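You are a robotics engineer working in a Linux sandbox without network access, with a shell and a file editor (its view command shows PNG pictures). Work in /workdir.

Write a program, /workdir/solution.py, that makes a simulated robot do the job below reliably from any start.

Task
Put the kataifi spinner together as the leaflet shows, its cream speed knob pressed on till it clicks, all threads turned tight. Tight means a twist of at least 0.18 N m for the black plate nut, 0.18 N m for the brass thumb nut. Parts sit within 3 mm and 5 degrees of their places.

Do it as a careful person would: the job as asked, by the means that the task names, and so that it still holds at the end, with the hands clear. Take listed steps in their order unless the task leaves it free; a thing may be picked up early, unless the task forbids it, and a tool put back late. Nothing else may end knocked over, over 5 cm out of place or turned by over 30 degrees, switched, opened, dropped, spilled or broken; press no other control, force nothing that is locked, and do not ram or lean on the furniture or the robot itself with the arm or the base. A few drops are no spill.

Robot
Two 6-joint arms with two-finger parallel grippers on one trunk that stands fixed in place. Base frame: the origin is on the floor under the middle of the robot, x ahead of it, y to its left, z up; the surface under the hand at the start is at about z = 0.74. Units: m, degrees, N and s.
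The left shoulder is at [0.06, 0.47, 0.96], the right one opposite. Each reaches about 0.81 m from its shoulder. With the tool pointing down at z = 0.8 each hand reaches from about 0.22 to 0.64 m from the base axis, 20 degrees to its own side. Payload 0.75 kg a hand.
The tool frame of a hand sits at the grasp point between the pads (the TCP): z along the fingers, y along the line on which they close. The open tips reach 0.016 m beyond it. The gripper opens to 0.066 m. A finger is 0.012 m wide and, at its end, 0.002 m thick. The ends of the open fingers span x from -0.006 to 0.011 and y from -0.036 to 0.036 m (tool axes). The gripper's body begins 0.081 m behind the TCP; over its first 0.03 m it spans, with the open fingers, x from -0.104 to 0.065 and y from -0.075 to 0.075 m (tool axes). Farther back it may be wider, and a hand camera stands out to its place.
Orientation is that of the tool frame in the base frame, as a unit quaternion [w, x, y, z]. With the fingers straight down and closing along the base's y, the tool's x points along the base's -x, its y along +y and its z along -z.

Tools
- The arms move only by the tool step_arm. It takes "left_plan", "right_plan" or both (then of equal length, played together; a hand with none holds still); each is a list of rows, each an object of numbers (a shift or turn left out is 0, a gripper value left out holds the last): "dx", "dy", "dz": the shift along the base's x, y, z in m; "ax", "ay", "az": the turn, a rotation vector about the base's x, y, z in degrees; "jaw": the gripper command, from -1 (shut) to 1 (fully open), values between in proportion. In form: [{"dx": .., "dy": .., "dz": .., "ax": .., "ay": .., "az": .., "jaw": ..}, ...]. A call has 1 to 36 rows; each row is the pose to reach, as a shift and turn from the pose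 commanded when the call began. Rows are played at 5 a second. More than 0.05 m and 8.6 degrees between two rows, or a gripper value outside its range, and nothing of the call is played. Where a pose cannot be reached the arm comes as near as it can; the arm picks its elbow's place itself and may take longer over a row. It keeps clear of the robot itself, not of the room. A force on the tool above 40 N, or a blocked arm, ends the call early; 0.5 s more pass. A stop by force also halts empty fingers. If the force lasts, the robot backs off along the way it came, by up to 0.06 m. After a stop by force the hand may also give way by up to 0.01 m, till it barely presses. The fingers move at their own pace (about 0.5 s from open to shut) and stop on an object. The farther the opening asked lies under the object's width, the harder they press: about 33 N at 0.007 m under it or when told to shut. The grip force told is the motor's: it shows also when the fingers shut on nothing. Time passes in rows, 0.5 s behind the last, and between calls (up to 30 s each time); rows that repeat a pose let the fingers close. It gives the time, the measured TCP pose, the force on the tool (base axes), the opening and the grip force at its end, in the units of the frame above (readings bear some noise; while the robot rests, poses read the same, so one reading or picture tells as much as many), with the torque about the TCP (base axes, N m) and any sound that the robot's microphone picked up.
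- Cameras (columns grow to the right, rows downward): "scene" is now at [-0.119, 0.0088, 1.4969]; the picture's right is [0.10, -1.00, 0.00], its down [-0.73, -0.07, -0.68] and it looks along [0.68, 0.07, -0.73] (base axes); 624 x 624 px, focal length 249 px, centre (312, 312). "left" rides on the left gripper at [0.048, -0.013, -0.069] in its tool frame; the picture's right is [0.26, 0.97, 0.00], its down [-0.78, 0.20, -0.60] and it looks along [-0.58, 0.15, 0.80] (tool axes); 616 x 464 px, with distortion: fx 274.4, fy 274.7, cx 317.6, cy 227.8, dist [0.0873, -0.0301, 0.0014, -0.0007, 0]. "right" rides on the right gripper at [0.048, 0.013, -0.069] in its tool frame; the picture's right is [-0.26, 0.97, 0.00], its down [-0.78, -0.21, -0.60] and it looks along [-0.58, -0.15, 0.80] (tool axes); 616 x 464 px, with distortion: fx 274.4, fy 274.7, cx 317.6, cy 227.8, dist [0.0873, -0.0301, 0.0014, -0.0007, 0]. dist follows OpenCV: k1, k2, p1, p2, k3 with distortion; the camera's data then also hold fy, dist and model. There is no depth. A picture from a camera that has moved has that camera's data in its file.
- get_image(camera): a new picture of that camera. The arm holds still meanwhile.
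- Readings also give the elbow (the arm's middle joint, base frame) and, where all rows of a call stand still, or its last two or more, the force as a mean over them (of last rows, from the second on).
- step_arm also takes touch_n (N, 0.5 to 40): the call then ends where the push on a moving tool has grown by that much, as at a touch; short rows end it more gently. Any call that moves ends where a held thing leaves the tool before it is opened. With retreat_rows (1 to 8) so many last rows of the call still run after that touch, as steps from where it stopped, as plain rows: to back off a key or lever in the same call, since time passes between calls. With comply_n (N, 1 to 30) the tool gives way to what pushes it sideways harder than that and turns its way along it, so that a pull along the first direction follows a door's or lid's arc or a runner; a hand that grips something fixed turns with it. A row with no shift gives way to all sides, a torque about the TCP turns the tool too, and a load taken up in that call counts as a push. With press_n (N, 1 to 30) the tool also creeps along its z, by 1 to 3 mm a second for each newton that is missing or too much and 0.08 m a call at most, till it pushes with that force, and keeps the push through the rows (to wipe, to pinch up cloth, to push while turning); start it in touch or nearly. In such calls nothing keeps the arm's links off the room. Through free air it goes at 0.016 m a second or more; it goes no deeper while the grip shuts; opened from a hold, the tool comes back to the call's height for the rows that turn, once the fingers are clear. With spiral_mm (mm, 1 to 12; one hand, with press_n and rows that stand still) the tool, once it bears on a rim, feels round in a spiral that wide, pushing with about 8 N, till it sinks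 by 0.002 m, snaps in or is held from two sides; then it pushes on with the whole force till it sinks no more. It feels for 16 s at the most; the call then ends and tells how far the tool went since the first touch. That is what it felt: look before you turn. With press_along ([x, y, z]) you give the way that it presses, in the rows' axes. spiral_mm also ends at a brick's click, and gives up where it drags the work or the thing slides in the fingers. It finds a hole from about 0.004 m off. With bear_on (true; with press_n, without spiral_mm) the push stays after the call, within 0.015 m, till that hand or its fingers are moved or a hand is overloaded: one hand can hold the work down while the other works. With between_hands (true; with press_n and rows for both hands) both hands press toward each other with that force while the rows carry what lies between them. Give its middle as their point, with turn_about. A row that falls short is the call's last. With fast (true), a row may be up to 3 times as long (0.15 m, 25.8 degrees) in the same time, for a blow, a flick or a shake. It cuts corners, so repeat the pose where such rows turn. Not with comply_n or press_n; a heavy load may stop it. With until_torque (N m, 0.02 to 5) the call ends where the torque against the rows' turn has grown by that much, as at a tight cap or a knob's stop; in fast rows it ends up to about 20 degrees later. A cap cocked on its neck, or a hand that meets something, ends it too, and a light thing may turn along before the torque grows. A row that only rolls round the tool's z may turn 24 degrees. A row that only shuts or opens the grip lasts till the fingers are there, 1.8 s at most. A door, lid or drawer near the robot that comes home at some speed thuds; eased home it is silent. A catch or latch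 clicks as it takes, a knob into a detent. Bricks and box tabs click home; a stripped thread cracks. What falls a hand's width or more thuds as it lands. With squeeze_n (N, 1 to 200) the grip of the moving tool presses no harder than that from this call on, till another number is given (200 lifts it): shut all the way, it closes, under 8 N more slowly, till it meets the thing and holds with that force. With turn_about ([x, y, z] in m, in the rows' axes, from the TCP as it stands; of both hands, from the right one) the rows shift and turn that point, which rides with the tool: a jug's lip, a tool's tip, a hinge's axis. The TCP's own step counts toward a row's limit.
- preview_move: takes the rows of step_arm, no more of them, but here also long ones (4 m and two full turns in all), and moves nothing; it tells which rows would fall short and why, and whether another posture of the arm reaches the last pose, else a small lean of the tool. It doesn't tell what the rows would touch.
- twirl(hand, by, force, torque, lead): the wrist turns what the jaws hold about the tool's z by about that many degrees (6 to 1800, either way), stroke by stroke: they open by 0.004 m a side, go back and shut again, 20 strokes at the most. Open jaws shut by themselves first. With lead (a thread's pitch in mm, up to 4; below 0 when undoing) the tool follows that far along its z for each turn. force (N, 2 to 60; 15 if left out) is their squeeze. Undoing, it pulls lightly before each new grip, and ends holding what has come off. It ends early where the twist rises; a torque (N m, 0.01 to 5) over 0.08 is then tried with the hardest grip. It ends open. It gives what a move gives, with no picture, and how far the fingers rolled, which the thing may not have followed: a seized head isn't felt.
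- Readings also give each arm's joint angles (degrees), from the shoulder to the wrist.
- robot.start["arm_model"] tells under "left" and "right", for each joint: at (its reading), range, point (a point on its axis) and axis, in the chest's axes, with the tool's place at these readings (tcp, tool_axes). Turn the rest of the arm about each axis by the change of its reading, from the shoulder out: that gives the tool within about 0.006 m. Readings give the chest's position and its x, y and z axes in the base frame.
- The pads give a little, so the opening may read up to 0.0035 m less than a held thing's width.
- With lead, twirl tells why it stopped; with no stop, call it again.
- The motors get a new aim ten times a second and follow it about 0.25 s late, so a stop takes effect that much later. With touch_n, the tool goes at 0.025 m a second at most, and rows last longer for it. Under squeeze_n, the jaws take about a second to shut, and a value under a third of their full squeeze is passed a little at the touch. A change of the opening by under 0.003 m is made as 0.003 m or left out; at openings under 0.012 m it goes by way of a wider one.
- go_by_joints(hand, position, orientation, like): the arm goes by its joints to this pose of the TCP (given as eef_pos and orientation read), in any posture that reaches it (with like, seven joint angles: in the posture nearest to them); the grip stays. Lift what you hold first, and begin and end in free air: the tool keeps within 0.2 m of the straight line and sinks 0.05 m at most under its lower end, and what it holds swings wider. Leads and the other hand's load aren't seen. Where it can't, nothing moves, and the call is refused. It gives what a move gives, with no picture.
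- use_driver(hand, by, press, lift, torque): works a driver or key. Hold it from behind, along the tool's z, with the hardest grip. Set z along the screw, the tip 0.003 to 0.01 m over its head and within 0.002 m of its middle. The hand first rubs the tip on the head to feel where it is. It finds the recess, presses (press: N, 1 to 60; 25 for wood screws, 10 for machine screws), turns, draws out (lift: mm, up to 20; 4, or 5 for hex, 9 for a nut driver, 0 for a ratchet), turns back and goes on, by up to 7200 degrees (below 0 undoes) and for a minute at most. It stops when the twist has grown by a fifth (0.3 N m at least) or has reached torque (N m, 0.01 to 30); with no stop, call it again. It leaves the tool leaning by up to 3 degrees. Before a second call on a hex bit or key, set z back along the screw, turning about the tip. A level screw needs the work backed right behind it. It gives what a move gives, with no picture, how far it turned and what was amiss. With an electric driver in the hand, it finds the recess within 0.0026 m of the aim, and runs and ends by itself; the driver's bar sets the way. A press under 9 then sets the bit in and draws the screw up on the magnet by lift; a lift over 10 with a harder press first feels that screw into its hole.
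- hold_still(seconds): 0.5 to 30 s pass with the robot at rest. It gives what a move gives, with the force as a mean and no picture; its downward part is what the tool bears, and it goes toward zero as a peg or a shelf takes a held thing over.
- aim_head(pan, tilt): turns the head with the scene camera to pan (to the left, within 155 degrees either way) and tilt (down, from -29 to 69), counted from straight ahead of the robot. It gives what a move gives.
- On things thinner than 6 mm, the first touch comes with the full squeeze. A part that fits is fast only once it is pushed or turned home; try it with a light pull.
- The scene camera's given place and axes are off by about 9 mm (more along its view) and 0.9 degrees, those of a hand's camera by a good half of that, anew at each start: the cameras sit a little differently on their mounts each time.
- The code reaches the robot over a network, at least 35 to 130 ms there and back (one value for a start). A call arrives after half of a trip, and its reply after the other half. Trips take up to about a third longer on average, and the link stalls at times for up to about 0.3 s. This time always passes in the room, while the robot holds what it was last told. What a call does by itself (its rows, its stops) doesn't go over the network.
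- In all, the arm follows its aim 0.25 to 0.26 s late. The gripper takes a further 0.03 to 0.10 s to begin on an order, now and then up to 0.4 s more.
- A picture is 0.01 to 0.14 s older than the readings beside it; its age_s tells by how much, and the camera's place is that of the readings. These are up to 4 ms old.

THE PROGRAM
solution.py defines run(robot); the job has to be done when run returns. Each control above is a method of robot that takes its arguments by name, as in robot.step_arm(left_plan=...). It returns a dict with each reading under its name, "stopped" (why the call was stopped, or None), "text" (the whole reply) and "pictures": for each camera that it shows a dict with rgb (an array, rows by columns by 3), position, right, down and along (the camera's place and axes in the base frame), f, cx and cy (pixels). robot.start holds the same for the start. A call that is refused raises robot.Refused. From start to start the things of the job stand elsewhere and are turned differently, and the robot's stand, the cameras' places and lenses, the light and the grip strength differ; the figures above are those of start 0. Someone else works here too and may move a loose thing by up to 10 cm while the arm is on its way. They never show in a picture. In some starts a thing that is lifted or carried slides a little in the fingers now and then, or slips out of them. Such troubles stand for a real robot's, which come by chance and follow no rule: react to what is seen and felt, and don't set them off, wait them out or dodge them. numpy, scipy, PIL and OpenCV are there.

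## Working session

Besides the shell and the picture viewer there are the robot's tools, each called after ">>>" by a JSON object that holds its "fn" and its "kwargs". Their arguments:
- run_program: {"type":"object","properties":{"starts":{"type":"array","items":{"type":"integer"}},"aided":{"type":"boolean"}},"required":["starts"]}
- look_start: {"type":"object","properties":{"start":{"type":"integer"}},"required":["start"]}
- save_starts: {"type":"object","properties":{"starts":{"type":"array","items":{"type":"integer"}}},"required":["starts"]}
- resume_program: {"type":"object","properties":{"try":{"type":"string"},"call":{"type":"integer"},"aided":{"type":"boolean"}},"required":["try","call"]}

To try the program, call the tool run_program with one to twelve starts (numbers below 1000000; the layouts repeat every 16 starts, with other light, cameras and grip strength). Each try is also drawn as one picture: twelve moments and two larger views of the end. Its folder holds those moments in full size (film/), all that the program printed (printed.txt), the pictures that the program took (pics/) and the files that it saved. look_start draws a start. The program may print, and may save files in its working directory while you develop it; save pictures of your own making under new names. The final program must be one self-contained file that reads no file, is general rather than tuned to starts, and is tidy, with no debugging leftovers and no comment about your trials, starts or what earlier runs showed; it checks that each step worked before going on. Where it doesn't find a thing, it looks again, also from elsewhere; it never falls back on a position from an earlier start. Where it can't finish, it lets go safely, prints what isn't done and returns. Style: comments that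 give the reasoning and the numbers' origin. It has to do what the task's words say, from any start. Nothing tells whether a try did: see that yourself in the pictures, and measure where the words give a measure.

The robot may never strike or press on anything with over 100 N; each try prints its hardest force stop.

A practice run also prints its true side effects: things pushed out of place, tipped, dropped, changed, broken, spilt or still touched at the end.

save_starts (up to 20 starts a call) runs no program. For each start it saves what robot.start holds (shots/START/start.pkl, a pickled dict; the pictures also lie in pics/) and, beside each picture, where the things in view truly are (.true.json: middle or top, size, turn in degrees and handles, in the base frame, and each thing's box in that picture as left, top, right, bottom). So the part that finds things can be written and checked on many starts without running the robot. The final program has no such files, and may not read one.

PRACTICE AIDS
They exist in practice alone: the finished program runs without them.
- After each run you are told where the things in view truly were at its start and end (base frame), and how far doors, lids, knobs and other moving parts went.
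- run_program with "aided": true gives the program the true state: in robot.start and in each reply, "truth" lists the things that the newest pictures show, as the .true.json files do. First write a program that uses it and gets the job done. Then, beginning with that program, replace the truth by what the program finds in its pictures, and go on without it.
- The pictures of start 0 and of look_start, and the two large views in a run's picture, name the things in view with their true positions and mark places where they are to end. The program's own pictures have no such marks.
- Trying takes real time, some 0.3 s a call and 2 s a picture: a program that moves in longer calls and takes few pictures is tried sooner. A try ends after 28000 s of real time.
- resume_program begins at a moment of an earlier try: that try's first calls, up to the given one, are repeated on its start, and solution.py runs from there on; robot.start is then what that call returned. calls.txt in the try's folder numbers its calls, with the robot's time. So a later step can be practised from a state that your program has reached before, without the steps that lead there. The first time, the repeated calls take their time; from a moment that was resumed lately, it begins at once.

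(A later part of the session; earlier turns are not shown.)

```bash
cd /workdir && cat src/a_math.py src/b_arm.py src/c_shapes.py
```

```text
import cv2
import numpy as np
from scipy.optimize import least_squares
from scipy.spatial import ConvexHull
from scipy.spatial.transform import Rotation

cv2.setNumThreads(1)

# ----------------------------------------------------------------------------
# Poses. Lengths are in metres and angles in degrees; a pose is a 4 x 4 matrix.
# ----------------------------------------------------------------------------

MM = 0.001
X, Y, Z = np.eye(3)


def unit(v):
    return v / (np.linalg.norm(v, axis=-1, keepdims=True) + 1e-15)


def norm(v):
    return np.linalg.norm(v, axis=-1)


def turn(vector):
    """The rotation matrix of a rotation vector."""
    return cv2.Rodrigues(np.radians(np.asarray(vector, float)))[0]


def turn_vector(R):
    return Rotation.from_matrix(R).as_rotvec(degrees=True)


def pose(p=(0, 0, 0), R=np.eye(3)):
    T = np.eye(4)
    T[:3, :3], T[:3, 3] = R, p
    return T


def spin(vector):
    return pose(R=turn(vector))


def nudge(x):
    """The pose of a small change: a shift and a rotation vector in radians."""
    return pose(x[:3], turn(np.degrees(x[3:])))


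def change(T):
    """The inverse of nudge."""
    return np.r_[T[:3, 3], np.radians(turn_vector(T[:3, :3]))]


def inv(T):
    return pose(-T[:3, :3].T @ T[:3, 3], T[:3, :3].T)


def apply(T, points):
    return np.asarray(points) @ T[:3, :3].T + T[:3, 3]


def raised(T, height):
    return pose(height * Z) @ T


def flat(x, y, z, yaw=0.0):
    return pose([x, y, z], turn(yaw * Z))


def yaw_of(T):
    return np.degrees(np.arctan2(T[1, 0], T[0, 0]))


def angle(u, v):
    return np.degrees(np.arccos(np.clip(unit(u) @ unit(v), -1, 1)))


def wrap(a, period=360):
    return (a + period / 2) % period - period / 2


def sigmoid(x):
    return 1 / (1 + np.exp(-np.clip(x, -30, 30)))


# ----------------------------------------------------------------------------
# The arms. The link lengths are those of robot.start["arm_model"]. The six
# joints here are: waist, shoulder, elbow, forearm roll, wrist pitch, hand roll.
# ----------------------------------------------------------------------------

SIDE = {"left": 1, "right": -1}
UPPER_ARM = np.array([0.06, 0, 0.3])
FOREARM = 0.3
HAND = 0.1998
FULL_OPENING = 0.066

# The joints' ranges, less room for the reading errors. The elbow stays bent and
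# the wrist pitched, because a straight joint loses a direction of movement.
JOINT_LOW = np.array([-100, -70, 32, -160, 16, -163])
JOINT_HIGH = np.array([100, 65, 160, 160, 116, 163])

# A joint starts to move once its command leads it by FRICTION degrees, and it
# hangs SAG degrees under its command for each N m of weight that it bears.
FRICTION = np.array([0.25, 0.6, 0.55, 0.15, 0.15, 0.15])
SAG = np.array([0, 0.115, 0.125, 0.3, 0.3, 0])


def shoulder(hand):
    return np.array([0.06, 0.47 * SIDE[hand], 0.96])


def chain(hand, q):
    """A point on each joint's axis, the axes, and the tool's pose."""
    R, axes = np.eye(3), []
    for k, (a, axis) in enumerate(zip(q, (Z, Y, Y, Z, Y, Z))):
        axes.append(R @ axis)
        R = R @ turn(a * axis)
        if k == 1:
            elbow = shoulder(hand) + R @ UPPER_ARM
    wrist = elbow + FOREARM * axes[3]
    points = [shoulder(hand)] * 2 + [elbow] + [wrist] * 3
    return np.array(points), np.array(axes), pose(wrist + HAND * R[:, 2], R)


def forward(hand, q):
    return chain(hand, q)[2]


def jacobian(hand, q):
    """The tool's shift (m) and turn (radians) for one degree of each joint."""
    points, axes, T = chain(hand, q)
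    return np.radians(np.r_[np.cross(axes, T[:3, 3] - points).T, axes.T])


def inverse(hand, T):
    """The joints for one tool pose or a stack of them; NaN where out of reach."""
    w = T[..., :3, 3] - HAND * T[..., :3, 2] - shoulder(hand)
    upper, crook = norm(UPPER_ARM), np.arctan2(UPPER_ARM[0], UPPER_ARM[2])
    with np.errstate(invalid="ignore"):
        bend = np.arccos((norm(w) ** 2 - upper**2 - FOREARM**2) / (2 * upper * FOREARM))
    waist = np.arctan2(w[..., 1], w[..., 0])
    pitch = np.arctan2(norm(w[..., :2]), w[..., 2])
    pitch -= np.arctan2(FOREARM * np.sin(bend), upper + FOREARM * np.cos(bend))
    c, s, cp, sp = np.cos(waist), np.sin(waist), np.cos(pitch + bend), np.sin(pitch + bend)
    rows = [[c * cp, s * cp, -sp], [-s, c, 0 * c], [c * sp, s * sp, cp]]
    M = np.stack([np.stack(r, -1) for r in rows], -2) @ T[..., :3, :3]
    wrist = [np.arctan2(M[..., 1, 2], M[..., 0, 2]), np.arccos(np.clip(M[..., 2, 2], -1, 1)),
             np.arctan2(M[..., 2, 1], -M[..., 2, 0])]
    return np.degrees(np.stack([waist, pitch - crook, bend + crook] + wrist, -1))


def weight_torques(hand, q):
    """The torque of the links' weight on each joint; the masses (kg) are estimates."""
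    points, axes, T = chain(hand, q)
    _, base, elbow, wrist = points[:4]
    masses = [(0.8, base + 0.7 * (elbow - base), 2), (0.87, elbow + 0.55 * (wrist - elbow), 3),
              (1.1, wrist + 0.09 * T[:3, 2], 5)]
    torque = np.zeros(6)
    for mass, centre, n in masses:
        torque[:n] += (np.cross(centre - points[:n], -9.81 * mass * Z) * axes[:n]).sum(1)
    return torque


class Trouble(Exception):
    """A step did not work as planned."""


class Arm:
    """Moves one arm. Its methods speak of true joints: the readings plus the offsets."""

    def __init__(self, link, hand):
        self.link, self.hand = link, hand
        self.offsets = np.zeros(6)
        self.root = np.eye(4)  # how the whole arm stands off its drawn place
        self.edges = np.array([-FRICTION, FRICTION])  # the lead needed to go down, up
        self.command = None  # the commanded pose, where it is known
        self.signs = np.array([-SIDE[hand], 1, 1, -SIDE[hand], 1, -SIDE[hand]])

    def reading(self, name):
        return self.link.readings[f"{self.hand}_{name}"]

    def read_joints(self, T=None):
        """The joint readings, refined by the tool's pose, which is told more finely."""
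        q = self.signs * np.array(self.reading("joint angles"))[[0, 1, 3, 4, 5, 6]]
        if T is None:
            R = Rotation.from_quat(np.roll(self.reading("orientation"), -1)).as_matrix()
            T = pose(self.reading("eef_pos"), R)
        F = forward(self.hand, q)
        miss = np.r_[T[:3, 3] - F[:3, 3], np.radians(turn_vector(T[:3, :3] @ F[:3, :3].T))]
        weight = 1 / np.repeat([0.05 * MM, np.radians(0.035)], 3)
        J = jacobian(self.hand, q) * weight[:, None]
        return q + np.linalg.solve(J.T @ J + np.eye(6) / 0.05**2, J.T @ (miss * weight))

    @property
    def joints(self):
        return self.read_joints() + self.offsets

    @property
    def tool(self):
        return self.forward(self.joints)

    @property
    def opening(self):
        return self.reading("opening")

    def forward(self, q):
        return self.root @ forward(self.hand, q)

    def inverse(self, T):
        return inverse(self.hand, inv(self.root) @ T)

    def aim_for(self, q, way):
        """The joint command that brings the arm to q, coming from q - way."""
        share = np.clip(way / 0.06, -1, 1) / 2 + 0.5
        lead = self.edges[0] * (1 - share) + self.edges[1] * share
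        return q - self.offsets - SAG * weight_torques(self.hand, q) + lead

    def send(self, aim):
        """One short move by go_by_joints, which is absolute and steadier than rows."""
        T = forward(self.hand, aim)
        quaternion = np.roll(Rotation.from_matrix(T[:3, :3]).as_quat(), 1)
        reply = self.link.call("go_by_joints", hand=self.hand, position=T[:3, 3].tolist(),
                               orientation=quaternion.tolist(),
                               like=np.insert(aim * self.signs, 2, 0).tolist())
        self.command = None if reply["stopped"] else T
        return reply

    def step(self, q, learn=True):
        """A short move to q. In free air, what it misses by corrects the next one."""
        way = q - self.joints
        reply = self.send(self.aim_for(q, way))
        if learn:
            miss = np.clip(q - self.joints, -0.5, 0.5) * (np.abs(way) > 0.04)
            self.edges += miss * np.where([way < 0, way > 0], 0.5, 0.3)
        return reply

    def play(self, aims, **options):
        """Plays joint commands as rows of step_arm; tells why it was stopped, if it was."""
        if self.command is None:
            self.send(self.aim_for(self.joints, np.zeros(6)))
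        poses = [forward(self.hand, aim) for aim in aims]
        while poses:
            start = self.command
            if start is None:
                return "the arm did not come to rest"
            turns = [turn_vector(T[:3, :3] @ start[:3, :3].T) for T in poses[:36]]
            # A rotation vector is unique only under half a turn.
            n = next((k for k, t in enumerate(turns) if norm(t) > 150), len(turns))
            rows = [dict(zip(("dx", "dy", "dz", "ax", "ay", "az"), np.r_[(T - start)[:3, 3], t].tolist()))
                    for T, t in zip(poses[:n], turns)]
            reply = self.link.call("step_arm", **{f"{self.hand}_plan": rows}, **options)
            self.command, poses = poses[n - 1], poses[n:]
            if reply["stopped"]:
                self.command = None
                return reply["stopped"]
        return None

    def follow(self, path, pace=1.0, **options):
        """Goes through the true joints in path, at this share of the rows' top speed."""
        here, aims = self.joints, []
        last = forward(self.hand, self.aim_for(here, np.zeros(6)))
        for q in path:
            n = int(np.ceil(max(np.abs(q - here).max() / 10, 1)))
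            while True:
                leg = [self.aim_for(here + (q - here) * k / n, (q - here) / n) for k in range(1, n + 1)]
                poses = [last] + [forward(self.hand, aim) for aim in leg]
                # A row may be 50 mm and 8.6 degrees long; the first also takes up the friction.
                size = max(max(norm((B - A)[:3, 3]) / 0.04, norm(turn_vector(B[:3, :3] @ A[:3, :3].T)) / 7.5)
                           for A, B in zip(poses, poses[1:]))
                if size <= pace or n > 200:
                    break
                n = max(n + 1, int(n * min(size / pace, 2)))
            aims, here, last = aims + leg, q, poses[-1]
        if self.command is not None:
            first = forward(self.hand, aims[0])
            gap = change(inv(self.command) @ first)
            if norm(gap[:3]) > 0.049 or np.degrees(norm(gap[3:])) > 8.5:
                self.command = None
        return self.play(aims, **options)

    def set_opening(self, width, **options):
        jaw = float(np.clip(2 * width / FULL_OPENING - 1, -1, 1))
        if self.link.call("step_arm", **{f"{self.hand}_plan": [{"jaw": jaw}]}, **options)["stopped"]:
            self.command = None


class Link:
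    """The robot, with the newest readings and all that the microphone has heard."""

    def __init__(self, robot):
        self.robot, self.readings, self.replies = robot, robot.start, []

    def call(self, name, **arguments):
        try:
            reply = getattr(self.robot, name)(**arguments)
        except self.robot.Refused as refusal:
            raise Trouble(f"{name} was refused: {refusal}") from None
        if "left_eef_pos" in reply:
            self.readings = reply
            self.replies.append(reply["text"])
        return reply


# ----------------------------------------------------------------------------
# Shapes. All sizes here are in mm and were measured in the cameras' pictures.
# A part's frame has its origin under its middle, z up and x along its length.
# ----------------------------------------------------------------------------

TABLE = 0.74


def hull(points):
    """A convex solid, as the normals and offsets of its faces."""
    faces = np.unique(ConvexHull(points).equations.round(9), axis=0)
    return faces[:, :3], -faces[:, 3]


def placed(solids, T):
    return [(N @ T[:3, :3].T, d + N @ T[:3, :3].T @ T[:3, 3]) for N, d in solids]


def crosses(eye, points, solids, shrink=0.0):
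    """Which of the sight lines from eye to the points pass through a solid."""
    hit = np.zeros(len(points), bool)
    for N, d in solids:
        a, b = N @ eye - d + shrink, points @ N.T - d + shrink
        with np.errstate(all="ignore"):
            t = a / (a - b)
        enter = np.where((a > 0) & (b < a), t, 0).max(1)
        leave = np.where((b > 0) & (b > a), t, 1).min(1)
        hit |= (enter < leave) & ~((a > 0) & (b > 0)).any(1)
    return hit


class Shape:
    """A thing's edges, to be found in pictures, and the convex solids that it fills.

    An edge point has a tangent, the normals of the two faces that meet there, the
    radius by which it is rounded, and the colour of what lies inside it.
    """

    def __init__(self, colour=""):
        self.colour = colour
        self.edges, self.colours = np.zeros((0, 13)), np.zeros(0, str)
        self.solids, self.skin = [], np.zeros((0, 3))

    def edge(self, points, tangent, a, b, radius=0, colour=None):
        one = np.ones((len(points), 1))
        rows = np.c_[points * MM, one * tangent, one * a, one * b, one[:, 0] * radius * MM]
        self.edges = np.r_[self.edges, rows]
        self.colours = np.r_[self.colours, [self.colour if colour is None else colour] * len(points)]
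        return self

    def line(self, p, q, a, b, radius=0, colour=None, n=None):
        p, q = np.array(p, float), np.array(q, float)
        n = n or int(np.clip(np.sqrt(norm(q - p) * 2), 2, 26))
        share = (np.arange(n) + 0.5) / n
        radius = np.interp(share, [0, 1], np.broadcast_to(radius, 2))
        return self.edge(p + share[:, None] * (q - p), unit(q - p), a, b, radius, colour)

    def block(self, low, high, radius=0):
        """The solid of a box, without edges."""
        low, high = np.array(low) * MM, np.array(high) * MM
        N = np.r_[np.eye(3), -np.eye(3)]
        if radius:
            N = np.r_[N, [unit(np.roll([a * u, b * (3 - u), 0], k))
                          for k in range(3) for a in (-1, 1) for b in (-1, 1) for u in (1, 2)]]
        half = (high - low) / 2 - radius * MM
        self.solids.append((N, N @ (low + high) / 2 + np.abs(N) @ half + radius * MM))
        axes = [np.linspace(a, b, 2 + int((b - a) / 0.016)) for a, b in zip(low, high)]
        grid = np.stack(np.meshgrid(*axes), -1).reshape(-1, 3)
        self.skin = np.r_[self.skin, grid[((grid == low) | (grid == high)).any(1)]]
        return self

    def box(self, low, high, radius=0, foot=False):
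        """A box with its edges. Those at its foot lie in shadow and are mostly left out."""
        middle, half = np.add(low, high) / 2, np.subtract(high, low) / 2 - radius
        for k in range(3):
            along = np.eye(3)[k] * max(half[k] - 1, 0.5)
            for a in (np.eye(3)[k - 1], -np.eye(3)[k - 1]):
                for b in (np.eye(3)[k - 2], -np.eye(3)[k - 2]):
                    if foot or a[2] + b[2] >= 0:
                        centre = middle + (a + b) * half
                        self.line(centre - along, centre + along, a, b, radius)
        return self.block(low, high, radius)

    def rim(self, radius, z, at=(0, 0), up=1, rounding=0, colour=None):
        u = circle(int(np.clip(6 * np.sqrt(radius), 12, 60)))
        points = u * (radius - rounding) + [*at, z - up * rounding]
        return self.edge(points, np.cross(Z, u), up * Z, u, rounding, colour)

    def flank(self, radius, z0, z1, at=(0, 0), colour=None):
        """The outline of a cylinder, or of a cone if radius is a pair."""
        for a, b in ((X, Y), (Y, -X), (-X, -Y), (-Y, X)):
            self.line([*at, z0], [*at, z1], a, b, radius, colour)
        return self

    def drum(self, radius, z0, z1, at=(0, 0)):
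        """The solid of a cylinder, without edges."""
        u = circle(16)
        self.solids.append((np.r_[u, [Z, -Z]], np.r_[u @ [*at, 0] + 0.985 * radius, z1, -z0] * MM))
        u = circle(int(np.clip(radius / 2, 6, 40)))
        for z in np.linspace(z0, z1, 2 + int((z1 - z0) / 16)):
            self.skin = np.r_[self.skin, (u * radius + [*at, z]) * MM]
        return self

    def hole(self, radius, z, at=(0, 0), colour="hole"):
        u = circle(12)
        return self.edge(u * radius + [*at, z], np.cross(Z, u), Z, Z - 0.01 * u, 0, colour)

    def square_hole(self, side, z, colour="hole"):
        for u in (X, Y, -X, -Y):
            middle, v = z * Z + u * side / 2, np.cross(Z, u) * side * 0.38
            self.line(middle - v, middle + v, Z, Z - 0.01 * u, 0, colour, n=6)
        return self

    def outline(self, eye):
        """Seen from eye: each edge's point, tangent, outward side, whether it shows at
        all, and whether it is a border of the thing rather than a crease in it."""
        P, T, A, B = (self.edges[:, k:k + 3] for k in (0, 3, 6, 9))
        radius, view = self.edges[:, 12:], eye - P
        facing_a, facing_b = (A * view).sum(1), (B * view).sum(1)
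        across = view - T * (view * T).sum(1, keepdims=True)
        out = np.cross(T, unit(across))
        is_hole = (A * B).sum(1, keepdims=True) > 0.9
        out *= np.sign((out * np.where(is_hole, B - A, A + B)).sum(1, keepdims=True) + 1e-12)
        sine = np.minimum(radius / (norm(across)[:, None] + 1e-9), 0.99)
        points = P + radius * (out * np.sqrt(1 - sine**2) + unit(across) * sine)
        border = facing_a * facing_b < 0
        crease = (radius[:, 0] == 0) & (facing_a > 0) & (facing_b > 0)
        return points, T, out, border | crease, border


def circle(n):
    t = (np.arange(n) + 0.5) * 2 * np.pi / n
    return np.c_[np.cos(t), np.sin(t), 0 * t]


BASE_TOP, POST_TOP, SPINDLE_TOP = 50, 151, 97.6
POSTS = (-140, 140)
SHAFT, SHAFT_TOP = (125, -72), 66
NOZZLE_HOLES = (-86, -61, -36, 36, 61, 86)
RACK_HOLES, RACK_TOP = (-90, -54, -18, 18, 54, 90), 38


def base_shape():
    s = Shape("teal").box([-159.5, -104.65, 0], [159.5, 104.65, BASE_TOP], 6)
    for x in POSTS:
        s.flank(3.8, POST_TOP - 45, POST_TOP - 3, (x, 0), "").drum(4, BASE_TOP, POST_TOP, (x, 0))
        s.rim(3.8, POST_TOP, (x, 0), rounding=1.2, colour="")
    s.flank(3.8, 87, SPINDLE_TOP - 2, colour="").rim(3.8, SPINDLE_TOP, rounding=1.2, colour="")
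    return s.block([-5, -5, BASE_TOP], [5, 5, 85.4]).drum(4, 85, SPINDLE_TOP)


def rack_shape():
    s = Shape("rack").box([-114, -24, 0], [114, 24, RACK_TOP])
    for x in RACK_HOLES:
        s.hole(4.1, RACK_TOP, (x, 0))
    return s


def finger_corners(opening, side):
    """The corners of a finger's blade and of its knuckle, in the tool's frame."""
    blade = [[x, y, 16] for x in (-2.1, 7.7) for y in (0, 2.5)]
    blade += [[x, y, -45] for x in (-24, 20.5) for y in (4, 29)]
    knuckle = [[x, y, z] for y in (2, 34)
               for x, z in ((15, -36), (30, -41), (39, -52), (39, -80), (-35, -80), (-24, -45))]
    return [(np.array(c) * MM + opening / 2 * Y) * [1, side, 1] for c in (blade, knuckle)]


def finger_solids(opening):
    return [hull(c) for side in (-1, 1) for c in finger_corners(opening, side)]
```

```bash
cd /workdir && cat src/d_vision.py src/e_calib.py
```

```text
# ----------------------------------------------------------------------------
# Pictures. A pose is found by fitting a shape's edges to the edges in a picture.
# ----------------------------------------------------------------------------


def drawn_mount(hand):
    """The hand camera in the tool's frame, as the robot's description gives it."""
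    s = SIDE[hand]
    axes = [[0.256 * s, -0.7757, -0.5769], [0.9667, 0.2054 * s, 0.1528 * s], [0, -0.5967, 0.8024]]
    return pose([0.0478, -0.0126 * s, -0.069], Rotation.from_matrix(axes).as_matrix())


def chroma(rgb):
    """Red and blue against green, and the brightness, as logarithms: shade changes only the last."""
    log = np.log(rgb + 6.0)
    return log[..., 0] - log[..., 1], log[..., 2] - log[..., 1], log[..., 1]


class View:
    """One picture, with its camera's true pose as far as that is known."""

    def __init__(self, picture):
        self.image = cv2.GaussianBlur(np.asarray(picture["rgb"], np.float32), (0, 0), 0.6)
        self.K = np.array([[picture["f"], 0, picture["cx"]],
                           [0, picture.get("fy", picture["f"]), picture["cy"]], [0, 0, 1]])
        self.dist = np.array(picture.get("dist", [0] * 5), float)
        axes = np.c_[picture["right"], picture["down"], picture["along"]]
        self.camera = pose(picture["position"], Rotation.from_matrix(axes).as_matrix())
        self.blocked = np.zeros(self.image.shape[:2], np.uint8)

    def pixels(self, U):
        """Where points, given in the camera's axes, lie in the picture."""
        depth = np.maximum(U[..., 2], 1e-4)
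        x, y = U[..., 0] / depth, U[..., 1] / depth
        r = np.minimum(x * x + y * y, 2.6)  # the lens's polynomial folds over beyond the corners
        k1, k2, p1, p2 = self.dist[:4]
        scale = 1 + k1 * r + k2 * r * r
        u = x * scale + 2 * p1 * x * y + p2 * (r + 2 * x * x)
        v = y * scale + p1 * (r + 2 * y * y) + 2 * p2 * x * y
        return np.stack([u, v], -1) * np.diag(self.K)[:2] + self.K[:2, 2]

    def rays(self, pixels):
        """The pixels' directions in the camera's axes, with a depth of one."""
        pixels = np.array(pixels, float).reshape(-1, 1, 2)
        xy = cv2.undistortPointsIter(pixels, self.K, self.dist, None, None, (3, 12, 1e-9))[:, 0]
        return np.c_[xy, np.ones(len(xy))]

    def grid(self, step):
        height, width = self.blocked.shape
        return np.stack(np.meshgrid(np.arange(0, width, step), np.arange(0, height, step)), -1) + (step - 1) / 2

    def sample(self, image, pixels, how=cv2.INTER_LINEAR, outside=0):
        at = (pixels[None] if pixels.ndim == 2 else pixels).astype(np.float32)
        values = cv2.remap(image, at[..., 0], at[..., 1], how, borderValue=outside)
        return values[0] if pixels.ndim == 2 else values

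    def free(self, pixels):
        return self.sample(self.blocked, pixels, cv2.INTER_NEAREST, 1) == 0

    def block(self, solids):
        """Marks what these solids, given in the camera's axes, hide."""
        grid = self.grid(4)
        hidden = crosses(np.zeros(3), self.rays(grid), solids).reshape(grid.shape[:2]).astype(np.uint8)
        hidden = cv2.resize(hidden, self.blocked.shape[::-1], interpolation=cv2.INTER_NEAREST)
        self.blocked = cv2.dilate(hidden, np.ones((5, 5), np.uint8))

    def likeness(self, colour, rgb):
        """From 0 to 1: how well these pixels fit one of the job's colours."""
        red, blue, light = chroma(rgb)
        if colour == "teal":
            return sigmoid((-0.15 - red) / 0.04)
        if colour == "finger":
            return sigmoid((85 - rgb.max(-1)) / 8)
        return np.ones(red.shape)

    def judge(self, colour, border, inside, outside):
        """How well a step from inside to outside fits an edge of this colour."""
        if colour == "hole":
            return outside.sum(-1) < inside.sum(-1)
        if colour == "finger":
            brighter = (outside.sum(-1) > 1.25 * inside.sum(-1)) * sigmoid((outside.max(-1) - 55) / 8)
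            return brighter * self.likeness(colour, inside)
        if colour == "teal":
            return self.likeness(colour, inside) * (1 - border * self.likeness(colour, outside))
        return np.ones(inside.shape[:2])

    def find_edges(self, shape, T, reach, hiding=()):
        """Searches reach pixels across each edge of shape, whose pose in the camera is T.

        Returns the edge points that should show, and for each the image line that
        was found (as a plane through the camera) and its weight, 0 if there is none.
        """
        points, tangents, outward, shows, border = shape.outline(inv(T)[:3, 3])
        U = apply(T, points)
        i = np.flatnonzero(shows & (U[:, 2] > 0.015) & (norm(U[:, :2]) < 1.5 * U[:, 2]))
        i = i[~crosses(np.zeros(3), U[i], placed(shape.solids, T) + list(hiding), 0.8 * MM)]
        i = i[self.free(self.pixels(U[i]))] if len(i) else i
        if not len(i):
            return i, np.zeros((0, 3)), np.zeros(0)
        U, at = U[i], self.pixels(U[i])
        along = unit(self.pixels(U + 1e-4 * tangents[i] @ T[:3, :3].T) - at)
        across = along[:, ::-1] * [-1, 1]
        across *= np.sign(((self.pixels(U + 1e-4 * outward[i] @ T[:3, :3].T) - at) * across).sum(1) + 1e-15)[:, None]
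        steps = np.arange(-reach - 3, reach + 3.1, 0.5)
        track = at[:, None] + steps[:, None] * across[:, None]
        profile = sum(self.sample(self.image, track + k * along[:, None]) for k in (-1, 0, 1)) / 3
        inner = (track > 2).all(-1) & (track < np.array(self.blocked.shape[::-1]) - 3).all(-1)
        clear = self.free(track) & inner
        steps, slope = steps[6:-6], norm(profile[:, 7:-5] - profile[:, 5:-7])
        score = slope * (1 - 0.5 * (steps / reach) ** 2) * (clear[:, 1:-11] & clear[:, 11:-1])
        for colour in set(shape.colours[i]):
            k = shape.colours[i] == colour
            score[k] *= self.judge(colour, border[i][k, None], profile[k, 1:-11], profile[k, 11:-1])
        score[:, 1:-1] *= (slope[:, 1:-1] >= slope[:, 2:]) & (slope[:, 1:-1] > slope[:, :-2])
        rows, best = np.arange(len(i)), score[:, 1:-1].argmax(1) + 1
        a, b, c = (slope[rows, best + k] for k in (-1, 0, 1))
        shift = steps[best] + np.clip(0.25 * (a - c) / np.minimum(a - 2 * b + c, -1e-6), -0.25, 0.25)
        found = at + shift[:, None] * across
        planes = np.cross(self.rays(found), self.rays(found + along))
        strength = score[rows, best]
        # A step of 2.5 grey levels is above the grain; one of 15 is as sure as any.
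        return i, planes / norm(planes[:, :2])[:, None], (strength > 2.5) * np.minimum(strength / 15, 1)


class Fit:
    """A pose fitted to pictures. Each sighting is the shape, a view, its camera's pose in
    the frame in which the pose is wanted, and the solids in that frame that may hide it.

    spread is the covariance of the first guess, in the shape's own axes. Afterwards
    share tells how many of the edge points in sight were found where they should be.
    """

    def __init__(self, guess, spread, sightings, reaches):
        self.pose, prior = guess, np.linalg.inv(spread)
        for reach in reaches:
            found = [view.find_edges(shape, inv(camera) @ self.pose, reach, placed(hiding, inv(camera)))
                     for shape, view, camera, hiding in sightings]
            width = max(0.45, reach / 4)
            for _ in range(4):
                miss, J, weight = map(np.concatenate, zip(*(
                    self.misses(shape, view, inv(camera) @ self.pose, *edges)
                    for (shape, view, camera, _), edges in zip(sightings, found))))
                robust = weight / (1 + (miss / width) ** 2) ** 2 / width**2
                self.information = J.T @ (robust[:, None] * J)
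                slope = J.T @ (robust * miss) + prior @ change(inv(guess) @ self.pose)
                self.pose = self.pose @ nudge(-np.linalg.solve(self.information + prior, slope))
        self.count = int(((np.abs(miss) < 1) & (weight > 0)).sum())
        self.share = self.count / max(len(miss), 1)

    @staticmethod
    def misses(shape, view, T, index, planes, weight):
        """How many pixels each edge point lies off its line, and how that changes with the pose."""
        points = shape.outline(inv(T)[:3, 3])[0][index]
        U = apply(T, points)
        miss = (U * planes).sum(1) / U[:, 2]
        slope = (planes - miss[:, None] * Z) / U[:, 2:] @ T[:3, :3]
        return view.K[0, 0] * miss, view.K[0, 0] * np.c_[slope, np.cross(points, slope)], weight


def spread_of(shift, rotation):
    """A covariance from standard deviations in mm and degrees, one or three of each."""
    return np.diag(np.r_[np.broadcast_to(shift, 3) * MM, np.radians(np.broadcast_to(rotation, 3))] ** 2)


def carry_over(T):
    """Turns a small change, given in the axes of T, into the axes in which T is given."""
    R = T[:3, :3]
    return np.block([[R, np.cross(T[:3, 3], R.T).T], [np.zeros((3, 3)), R]])


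def cover_teal(view, guess, spread, rng):
    """The base's pose in the camera at which its box covers most teal and least else."""
    # About 20 samples along the base, out to half a metre from where it should be.
    step = int(np.clip(view.K[0, 0] * 0.016 / norm(guess[:3, 3]), 3, 14))
    pixels = view.grid(step).reshape(-1, 2)
    pixels = pixels[norm(pixels - view.pixels(guess[:3, 3])) < 31 * step]
    pixels = pixels[view.free(pixels)]
    gain = view.likeness("teal", view.sample(view.image, pixels)) - 0.5
    rays = view.rays(pixels).astype(np.float32)
    corners = np.array([[-158, -103, 0], [158, 103, BASE_TOP - 1]]) * MM

    def covered(x):
        T = inv(guess @ nudge(x))
        low, high = ((corners - T[:3, 3]).astype(np.float32)[:, None] / (rays @ T[:3, :3].T.astype(np.float32) + 1e-9))
        return gain[np.maximum(np.minimum(low, high).max(1), 0) < np.maximum(low, high).min(1)].sum()

    mean, prior = np.zeros(6), np.linalg.inv(spread)
    scatter = spread
    for _ in range(6):
        trials = np.r_[[mean], rng.multivariate_normal(mean, scatter, 160)]
        scores = [covered(x) - 0.3 * x @ prior @ x for x in trials]
        best = trials[np.argsort(scores)[-16:]]
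        mean, scatter = best[-4:].mean(0), np.cov(best.T) + 0.15 * scatter
    return guess @ nudge(mean)


# ----------------------------------------------------------------------------
# Calibration. The hands lie degrees off their readings, and the holes leave
# 0.4 mm of play. So each camera first finds its place from the fingers in its
# picture, and each arm its joints' errors from views of the spinner's base.
# ----------------------------------------------------------------------------

BASE = base_shape()


def finger_edges(opening):
    """The three sharp edges of each finger that its camera sees against the table."""
    s = Shape("finger")
    for side in (-1, 1):
        def at(x, y, z):
            return [x, side * (y + opening / MM / 2), z]

        s.line(at(-3.4, 0.36, 12.3), at(-23.87, 6.0, -45), -X, -side * Y, n=22)
        s.line(at(0.2, 0, 16), at(4.8, 0, 16), Z, -side * Y, n=5)
        s.line(at(8.24, 3.61, 13.2), at(17.13, 21.83, -30), unit(np.array([0, side, 0.42])), unit(np.array([1, 0, 0.2])), n=22)
    return s


class Eye:
    """A hand's camera."""

    def __init__(self, arm):
        self.arm = arm
        self.mount = drawn_mount(arm.hand)
        self.finger_views = []

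    def look(self, picture=None):
        arm = self.arm
        view = View(picture or arm.link.call("get_image", camera=arm.hand)["pictures"][arm.hand])
        view.read, view.opening = arm.read_joints(), arm.opening
        self.locate(view)
        view.block([(N, d + MM) for N, d in placed(finger_solids(view.opening), inv(self.mount))])
        return view

    def locate(self, view):
        view.tool = self.arm.forward(view.read + self.arm.offsets)
        view.camera = view.tool @ self.mount

    def find_mount(self, views):
        """Fits the camera's place to the fingers; views of two openings tell their distance."""
        drawn = drawn_mount(self.arm.hand)
        # The description's "half of 9 mm and 0.9 degrees, more along the view".
        spread = carry_over(drawn) @ spread_of([3.5, 3.5, 7], 0.35) @ carry_over(drawn).T
        guess, reaches = inv(drawn), (40, 30, 20, 12, 8, 5, 3, 2)
        masks = [view.blocked for view in views]
        for view in views:
            view.blocked = np.zeros_like(view.blocked)
        fit = Fit(guess, spread, [(finger_edges(v.opening), v, np.eye(4), ()) for v in views], reaches)
        for view, mask in zip(views, masks):
            view.blocked = mask
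        if fit.share > 0.4:
            self.mount = inv(fit.pose)
            # The fingers' measured edges are good to about 0.2 mm themselves.
            in_tool = np.linalg.inv(fit.information + np.linalg.inv(spread)) + spread_of(0.2, 0.05)
            self.mount_found = self.mount
            self.mount_spread = carry_over(fit.pose) @ in_tool @ carry_over(fit.pose).T
        return fit.share > 0.4


class Calibration:
    """A least squares fit of both arms' errors and of the base's place to views of the base.

    An arm has 18 unknowns: its joints' offsets, its root's pose and its camera's mount.
    """

    def __init__(self, eyes, base):
        self.eyes, self.first_guess, self.base = eyes, base, base
        self.x, self.sightings = np.zeros(39), []
        joints = np.diag([1.5, 1.5, 1.5, 4, 4, 4]) ** 2  # degrees: "mostly 2 to 6" at the hand
        self.prior = np.zeros((39, 39))
        for k, eye in enumerate(eyes):
            for j, block in enumerate((joints, spread_of(3, 0.4), eye.mount_spread)):
                at = slice(18 * k + 6 * j, 18 * k + 6 * j + 6)
                self.prior[at, at] = np.linalg.inv(block)
        self.prior[36:, 36:] = np.diag(1 / np.array([0.02, 0.02, np.radians(3)]) ** 2)
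        self.spread = np.linalg.inv(self.prior)

    def predict(self, eye, read):
        """The base's pose in the camera, and its change with the unknowns."""
        arm, k = eye.arm, 18 * self.eyes.index(eye)
        points, axes, tool = chain(arm.hand, read + arm.offsets)
        T, root = inv(arm.root @ tool @ eye.mount) @ self.base, inv(self.base) @ arm.root
        J = np.zeros((6, 39))
        J[:, k:k + 6] = -carry_over(root) @ np.radians(np.c_[np.cross(points, axes), axes].T)
        J[:, k + 6:k + 12] = -carry_over(root @ pose(shoulder(arm.hand)))
        J[:, k + 12:k + 18] = -carry_over(inv(T))
        J[[0, 1, 5], [36, 37, 38]] = 1
        return T, J

    def add(self, eye, view, rng):
        """Finds the base in this view and takes it into the fit. Tells whether it was found."""
        guess, J = self.predict(eye, view.read)
        own = carry_over(inv(guess)) @ spread_of(1, 0.15) @ carry_over(inv(guess)).T
        spread = J @ self.spread @ J.T + own
        if np.trace(spread[:3, :3]) > (4 * MM) ** 2:
            guess = cover_teal(view, guess, spread, rng)
        sightings = [(BASE, view, np.eye(4), ())]
        fit = Fit(guess, 4 * spread, sightings, (16, 10, 6, 3, 2))
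        if fit.share < 0.55 or fit.count < 40:
            return False
        covariance = 4 * np.linalg.inv(fit.information + np.linalg.inv(spread_of(50, 20))) + own / 16
        self.sightings.append((eye, view.read, fit.pose, np.linalg.inv(covariance)))
        self.solve()
        return True

    def solve(self):
        for _ in range(5):
            H, slope = self.prior.copy(), self.prior @ self.x
            for eye, read, seen, information in self.sightings:
                T, J = self.predict(eye, read)
                miss = change(inv(seen) @ T)
                weight = 1 / (1 + (miss @ information @ miss) / 30) if _ > 1 else 1
                H += weight * J.T @ information @ J
                slope += weight * J.T @ information @ miss
            self.spread = np.linalg.inv(H)
            self.x -= self.spread @ slope
            for eye, x in zip(self.eyes, self.x[:36].reshape(2, 3, 6)):
                origin = pose(shoulder(eye.arm.hand))
                eye.arm.offsets, eye.arm.root = x[0].copy(), origin @ nudge(x[1]) @ inv(origin)
                eye.mount = eye.mount_found @ nudge(x[2])
            self.base = self.first_guess @ flat(*self.x[36:38], 0, np.degrees(self.x[38]))
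```

```bash
cd /workdir && cat src/g_room.py src/h_job.py; echo ------; cat dev/dbg.py dev/S.py dev/mock.py dev/sheet.py dev/build.sh; cat /tmp/x.py
```

```text
# ----------------------------------------------------------------------------
# Keeping clear of things: the robot does not do that by itself.
# ----------------------------------------------------------------------------

DOWN = np.diag([-1.0, 1.0, -1.0])  # the tool pointing down, its camera toward the robot


def lean_tool(azimuth, lean):
    """The tool leaning toward azimuth, the pads' line level, the camera on the low side."""
    return turn((azimuth + 180) * Z) @ turn(-lean * Y) @ DOWN


def gripper_skin(hand, opening):
    """Points on the fingers and on the rest of the hand, in the tool's frame."""
    fingers = []
    for side in (-1, 1):
        blade, knuckle = finger_corners(opening, side)
        a, b = np.meshgrid(np.linspace(0, 1, 3), np.linspace(0, 1, 11))
        for k in (0, 1):
            tip = blade[k] + a.reshape(-1, 1) * (blade[k + 2] - blade[k])
            root = blade[k + 4] + a.reshape(-1, 1) * (blade[k + 6] - blade[k + 4])
            fingers.append(tip + b.reshape(-1, 1) * (root - tip))
        fingers.append(knuckle)
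    half = max(52, opening / MM / 2 + 42)
    camera = drawn_mount(hand)[:3, 3] / MM
    body = Shape().block([-35, -half, -112], [30, half, -81]).block([-104, -22, -128], [-35, 22, -81])
    body.block(camera + [-10, -13, -30], camera + [17, 13, 4]).drum(38, -235, -112)
    return np.concatenate(fingers), body.skin


class Obstacles:
    """The table and some convex solids, each with the box that bounds it."""

    def __init__(self, things):
        self.groups = []
        for shape, T in things:
            skin = apply(T, shape.skin)
            self.groups.append((skin.min(0), skin.max(0), placed(shape.solids, T)))

    @property
    def solids(self):
        return [solid for _, _, solids in self.groups for solid in solids]

    def clearance(self, poses, points, enough=0.03, table=True):
        """For each pose, how far the points that it carries stay from everything."""
        poses = np.reshape(poses, (-1, 4, 4))
        P = (points @ poses[:, :3, :3].transpose(0, 2, 1) + poses[:, None, :3, 3]).reshape(-1, 3)
        gap = np.minimum(P[:, 2] - TABLE, enough) if table else np.full(len(P), enough)
        least, most = P.min(0) - enough, P.max(0) + enough
        for low, high, solids in self.groups:
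            if (low < most).all() and (high > least).all():
                near = np.flatnonzero(((P > low - enough) & (P < high + enough)).all(1))
                for N, d in solids if len(near) else ():
                    gap[near] = np.minimum(gap[near], (P[near] @ N.T - d).max(1))
        return gap.reshape(len(poses), -1).min(1)


def within_limits(q, margin=0):
    return ((q > JOINT_LOW + margin) & (q < JOINT_HIGH - margin)).all(-1)


def plan_route(arm, goal, obstacles, points):
    """Joint waypoints to goal: straight, or over the things by raising the shoulder."""
    start = arm.joints
    ends = obstacles.clearance([arm.forward(start), arm.forward(goal)], points)
    routes = [[goal]]
    for rise in (5, 10, 18, 28, 42):
        up, over = start - [0, rise, 0, 0, 0, 0], goal - [0, rise, 0, 0, 0, 0]
        high = min(up[1], over[1])
        routes += [[up, goal], [over, goal], [up, over, goal]]
        if rise > 15:
            routes.append([np.r_[up[0], high, up[2:]], np.r_[over[0], high, over[2:]], goal])
    best = (-np.inf, None)
    for route in routes:
        if min(q[1] for q in route) < JOINT_LOW[1] - 15:
            continue
        steps = [start]
        for q in route:
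            n = int(max(np.abs(q - steps[-1]) / [1.5, 1.5, 2.5, 5, 5, 7])) + 1
            steps += list(np.linspace(steps[-1], q, n + 1)[1:])
        poses = np.array([arm.forward(q) for q in steps])
        # Rows cut corners by a centimetre, so 2 cm are kept, but near the ends only what these have.
        from_ends = norm(poses[:, None, :3, 3] - poses[[0, -1], :3, 3])
        needed = np.minimum((ends - 0.002 + 0.25 * from_ends).min(1), 0.02)
        spare = (obstacles.clearance(poses, points) - needed).min()
        if spare >= 0:
            return route
        best = max(best, (spare, route), key=lambda pair: pair[0])
    if best[0] > -0.008:
        return best[1]
    raise Trouble("found no clear way")


def vantages(eye, target, distances, tilts):
    """Reachable joints from which target shows in the half of the picture that the fingers leave free."""
    toward = shoulder(eye.arm.hand) - target
    azimuth = np.degrees(np.arctan2(toward[1], toward[0]))
    cameras = np.array([pose(target) @ spin((azimuth + a) * Z) @ spin(tilt * Y) @ pose(distance * Z)
                        for distance in distances for tilt in tilts
                        for a in (range(-150, 181, 30) if tilt else [0])])
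    rolls = np.array([spin(roll * Z) @ spin(180 * X) @ spin(-17 * X) for roll in range(0, 360, 20)])
    tools = (cameras[:, None] @ rolls).reshape(-1, 4, 4) @ inv(eye.mount)
    q = eye.arm.inverse(tools)
    good = within_limits(q, 4)
    return q[good], tools[good]


# ----------------------------------------------------------------------------
# The job
# ----------------------------------------------------------------------------

PARKED = np.array([15, -25, 115, 0, 85, 0])  # the left arm's joints; the right one's mirror them
MIRROR = np.array([-1, 1, 1, -1, 1, -1])
EFFORT = np.array([1.5, 1.5, 1, 0.6, 0.7, 0.6])  # weighs the joints by how long their moves take


class Hand:
    def __init__(self, link, name):
        self.name, self.arm = name, Arm(link, name)
        self.eye = Eye(self.arm)
        self.parked = PARKED * (MIRROR if name == "right" else 1)
        self.held = self.in_hand = None

    def skin(self, opening=None):
        points = np.concatenate(gripper_skin(self.name, self.arm.opening if opening is None else opening))
        return np.r_[points, apply(self.in_hand, self.held.shape.skin)] if self.held else points


class Job:
    def __init__(self, robot):
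        self.link = Link(robot)
        self.hands = [Hand(self.link, name) for name in SIDE]
        self.rng = np.random.default_rng(0)
        self.base = self.rack = None
        self.parts = []
        self.surveyed = False

    def obstacles(self, without=()):
        things = [(Shape().drum(95, 0, 280), pose(shoulder(name) * [1, 1, 0] + TABLE * Z)) for name in SIDE]
        if self.base is not None:
            place = pose(self.base[:3, 3])
            things += [(BASE, self.base), (Shape().block([145, -200, 0], [320, 220, 230]), place)]
            if not self.surveyed:
                things.append((Shape().block([-300, -800, 0], [300, 800, 160]), place))
        return Obstacles(things)

    def travel(self, hand, goal):
        """Takes a hand through free air to these joints, the other hand out of its way."""
        for other in self.hands:
            if other is not hand and np.abs(other.arm.joints - other.parked)[:3].max() > 5:
                self.go(other, other.parked)
        self.go(hand, goal)

    def go(self, hand, goal):
        stopped = hand.arm.follow(plan_route(hand.arm, goal, self.obstacles(), hand.skin()))
        if stopped:
            raise Trouble(stopped)
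        hand.arm.step(goal, learn=False)

    def look_at(self, hand, target, distances, tilts, cost):
        """A picture of target from the clear vantage of least cost(joints, tool poses)."""
        q, tools = vantages(hand.eye, target, distances, tilts)
        obstacles, points = self.obstacles(), hand.skin()
        for k in np.argsort(cost(q, tools))[:150] if len(q) else ():
            if obstacles.clearance(tools[k], points)[0] > 0.015:
                self.travel(hand, q[k])
                return hand.eye.look()
        return None

    def survey(self):
        """Calibrates both arms and looks over the table; returns the views."""
        scene = View(self.link.robot.start["pictures"]["scene"])
        guess = inv(scene.camera) @ flat(0.5, 0, TABLE, -90)
        seen = scene.camera @ cover_teal(scene, guess, spread_of([100, 50, 1], [0.1, 0.1, 8]), self.rng)
        self.base = flat(*seen[:2, 3], TABLE, yaw_of(seen))
        first = [hand.eye.look(self.link.robot.start["pictures"][hand.name]) for hand in self.hands]
        for hand, view in zip(self.hands, first):
            hand.arm.set_opening(0.04)
            hand.eye.find_mount([view, hand.eye.look()])
            hand.arm.set_opening(FULL_OPENING)
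        self.calibration = Calibration([hand.eye for hand in self.hands], self.base)
        views = []
        for hand in self.hands:
            taken = []
            for k in range(9):
                def cost(q, tools):
                    if not taken:
                        return norm((q - hand.parked) * EFFORT)
                    unlike = np.min([norm((q - t) * [2, 1.5, 1, 0.6, 1, 0.5]) for t in taken], 0)
                    return 0.35 * norm((q - hand.arm.joints) * EFFORT) - unlike

                view = self.look_at(hand, self.base[:3, 3] + 0.05 * Z, (0.26, 0.33), (0, 15, 30, 45), cost)
                taken.append(hand.arm.joints)
                views.append((hand, view))
                found = self.calibration.add(hand.eye, view, self.rng)
                print(hand.name, hand.arm.joints.round(), found, hand.arm.offsets.round(2), self.calibration.base[:2, 3].round(4))
                self.base = self.calibration.base
                if sum(s[0] is hand.eye for s in self.calibration.sightings) == 5:
                    break
            side, (x, y) = SIDE[hand.name], self.base[:2, 3]
            for target in ((x - 0.17, y + side * 0.07), (x - 0.14, y + side * 0.38), (x + 0.08, y + side * 0.38)):
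                def cost(q, tools):
                    camera = tools @ hand.eye.mount
                    slant = norm(unit(camera[:, :3, 3] - [*target, TABLE])[:, :2])
                    return 100 * slant + 150 * np.abs(camera[:, 0, 0]) + 0.1 * norm((q - hand.arm.joints) * EFFORT)

                views.append((hand, self.look_at(hand, np.array([*target, TABLE]), (0.32,), (0, 10, 20, 30), cost)))
        for hand, view in views:
            hand.eye.locate(view)
        return views


def run(robot):
    Job(robot).survey()
------


# ---- dev only: logging
import pickle as _pk, time as _tm
LOG = {'calls': [], 'views': [], 'notes': []}
_call, _look, _run = Link.call, Eye.look, run
def _c(self, name, **kw):
    r = _call(self, name, **kw)
    LOG['calls'].append((name, kw, {k: v for k, v in r.items() if k != 'pictures'}))
    ex = [l for l in r['text'].split('\n') if l and not l.startswith(('left_', 'right_', 'chest', 'head', 'clock', 'left joints', 'right joints', 'taken'))]
    if ex and name != 'get_image': print('   >>', len(LOG['calls']), r.get('clock'), name, ' | '.join(ex)[:200])
    return r
def _l(self, picture=None):
    p = picture or self.arm.link.call('get_image', camera=self.arm.hand)['pictures'][self.arm.hand]
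    v = _look(self, p); v.index = len(LOG['views'])
    LOG['views'].append(dict(hand=self.arm.hand, read=v.read, opening=v.opening, camera=v.camera, tool=v.tool, call=len(LOG['calls']),
        meta={k: x for k, x in p.items() if k != 'rgb'}, png=cv2.imencode('.jpg', np.asarray(p['rgb']), [cv2.IMWRITE_JPEG_QUALITY, 98, cv2.IMWRITE_JPEG_SAMPLING_FACTOR, cv2.IMWRITE_JPEG_SAMPLING_FACTOR_444])[1].tobytes()))
    return v
Link.call, Eye.look = _c, _l
_init = Job.__init__
def _i(self, robot): _init(self, robot); LOG['job'] = self
Job.__init__ = _i
def run(robot):
    try: (dev_run if 'dev_run' in globals() else _run)(robot)
    finally:
        job = LOG.pop('job'); LOG['base'] = job.base; LOG['truth0'] = robot.start.get('truth')
        LOG['arms'] = {h.name: (h.arm.offsets, h.arm.root, h.eye.mount) for h in job.hands}
        _pk.dump(LOG, open('log.pkl', 'wb')); print('cpu', round(_tm.process_time()), 'pictures', len(LOG['views']))
import glob,pickle,json,sys,time
for _f in sorted(glob.glob('/workdir/src/[a-z]_*.py')): exec(compile(open(_f).read(),_f,'exec'))
from sheet import sheet,plot
np.set_printoptions(suppress=True,linewidth=170,precision=2)
def draw(im,view,shape,T,col=(255,0,255),k=1,hiding=(),origin=(0,0)):
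    P,_,_,sh,_=shape.outline(inv(T)[:3,3]); U=apply(T,P); U=U[sh&(U[:,2]>.015)&(norm(U[:,:2])<1.5*U[:,2])]
    U=U[~crosses(np.zeros(3),U,placed(shape.solids,T)+list(hiding),.8*MM)]
    dots(im,view.pixels(U),col,k,origin)
def dots(im,px,col=(255,0,255),k=1,origin=(0,0)):
    for p in px:
        if np.abs(p).max()<3000: cv2.circle(im,tuple((((p-origin+.5)*k-.5)*16).astype(int).tolist()),int(12*max(1,k*.4)),col,-1,cv2.LINE_AA,4)
def bright(view,g=.8): return (255*(view.image.clip(0,255)/255)**g).astype(np.uint8)
class FakeLink:
    def __init__(s,r): s.readings=r
def load(run,final=True):
    L=pickle.load(open(f'/workdir/runs/{run}/log.pkl','rb'))
    def view(i):
        d=L['views'][i]; rgb=cv2.imdecode(np.frombuffer(d['png'],np.uint8),1); v=View(dict(d['meta'],rgb=rgb)); off,root,M=L['arms'][d['hand']]
        v.hand=d['hand']; v.opening=d['opening']; v.read=d['read']; v.tool=root@forward(v.hand,d['read']+off); v.mount=M; v.camera=v.tool@M; v.index=i
        v.block([(N,e+MM) for N,e in placed(finger_solids(v.opening),inv(M))]); return v
    L['view']=view; return L
import sys,pickle,runpy,os; sys.path.insert(0,os.path.dirname(__file__))
from lib1 import *
class Mock:
    class Refused(Exception): pass
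    def __init__(s,st=0):
        s.start=pickle.load(open(f'/workdir/shots/{st}/start.pkl','rb')); s.r=dict(s.start); s.t=0
        s.T={h:pose(s.r[h+'_eef_pos'],q2R(s.r[h+'_orientation'])) for h in SIDE}
    def reply(s):
        r=dict(s.r,clock=round(s.t,1),stopped=None,text='',pictures={})
        for h in SIDE:
            x,y,z,w=Rotation.from_matrix(s.T[h][:3,:3]).as_quat(); r[h+'_eef_pos']=list(s.T[h][:3,3].round(4)); r[h+'_orientation']=[w,x,y,z]; a=ik(h,s.T[h]); g=SIDE[h]; r[h+'_joint angles']=list(np.insert(a*[-g,1,1,-g,1,-g],2,0).round(1))
        return r
    def step_arm(s,fast=False,**kw):
        for h in SIDE:
            if h+'_plan' not in kw: continue
            C=P=s.T[h]; rows=kw[h+'_plan']; assert 1<=len(rows)<=36
            for r in rows:
                T=pose(C[:3,3]+[r.get(k,0) for k in('dx','dy','dz')],rexp([r.get(k,0) for k in('ax','ay','az')])@C[:3,:3]); k=3 if fast else 1
                assert np.linalg.norm((T-P)[:3,3])<=.05*k and np.linalg.norm(rlog(T[:3,:3]@P[:3,:3].T))<=8.6*k,'long row'
                assert ik(h,T) is not None,'unreachable'; P=T
            s.T[h]=T
        s.t+=.2*len(rows)+.6; return s.reply()
    def go_by_joints(s,hand,position,orientation,like=None): s.T[hand]=pose(position,q2R(orientation)); s.t+=1.5; return s.reply()
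    def hold_still(s,seconds): s.t+=seconds; return s.reply()
    def get_image(s,camera): return dict(stopped=None,text='',pictures={camera:s.start['pictures'][camera]})
    def aim_head(s,**kw): return s.reply()
if __name__=='__main__':
    os.chdir('/tmp'); m=Mock(); runpy.run_path('/workdir/solution.py')['run'](m); print('sim time',m.t)
import sys,pickle,numpy as np
from PIL import Image,ImageDraw
def pics(run):
    L=pickle.load(open(run+'/log.pkl','rb'))
    return [(kw.get('name',''),c,p,r) for n,kw,r in L for c,p in r['pictures'].items()]
def sheet(ims,out='v/a.png',cols=3,scale=1.0,labels=None):
    ims=[Image.fromarray(i) if isinstance(i,np.ndarray) else i for i in ims]
    w=int(max(i.width for i in ims)*scale);h=int(max(i.height for i in ims)*scale)
    W=Image.new('RGB',(w*cols,h*((len(ims)+cols-1)//cols)))
    for k,i in enumerate(ims):
        i=i.resize((int(i.width*scale),int(i.height*scale)),Image.LANCZOS)
        if labels: ImageDraw.Draw(i).text((3,3),str(labels[k]),fill=(255,255,0))
        W.paste(i,((k%cols)*w,(k//cols)*h))
    W.save(out)
def plot(series,w=600,h=150,title=''):
    import cv2
    im=np.full((h,w,3),255,np.uint8); xs=np.concatenate([s[0] for s in series]); ys=np.concatenate([s[1] for s in series])
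    x0,x1,y0,y1=xs.min(),xs.max()+1e-9,ys.min(),ys.max()+1e-9
    for (x,y),c in zip(series,[(220,0,0),(0,0,220),(0,150,0),(200,120,0),(150,0,150),(0,150,150)]):
        p=np.c_[5+(np.array(x)-x0)/(x1-x0)*(w-10),h-5-(np.array(y)-y0)/(y1-y0)*(h-10)].astype(np.int32)
        cv2.polylines(im,[p],False,c,1,cv2.LINE_AA)
        for q in p: cv2.circle(im,tuple(map(int,q)),2,c,-1)
    cv2.putText(im,f'{title} y {y0:.2f}..{y1:.2f} x {x0:.1f}..{x1:.1f}',(5,12),0,.4,(0,0,0)); im[-1]=0; im[:,-1]=0
    return im
#!/bin/bash
# usage: dev/build.sh [extra files]  -> solution.py
cd /workdir; cat src/[a-z]_*.py "$@" > solution.py

def dev_run(robot):
    job=Job(robot); job.survey()
    if abs(job.base[1,3]-.078)<.01 and job.base[0,3]>.52:
        L,R=job.hands; P=np.array([.42,.1,1.08])
        job.go(R,R.arm.inverse(pose([.42,-.22,1.12],lean_tool(-100,62))))
        for az,o in((180,.066),(90,.066),(90,.02),(135,.02),(-90+360,.066)):
            L.arm.set_opening(o); q=L.arm.inverse(pose([.36,.14,1.0],lean_tool(az,0))); 
            if within_limits(q): job.go(L,q); v=R.eye.look(); LOG['notes'].append((v.index,L.arm.tool,L.arm.opening))
```

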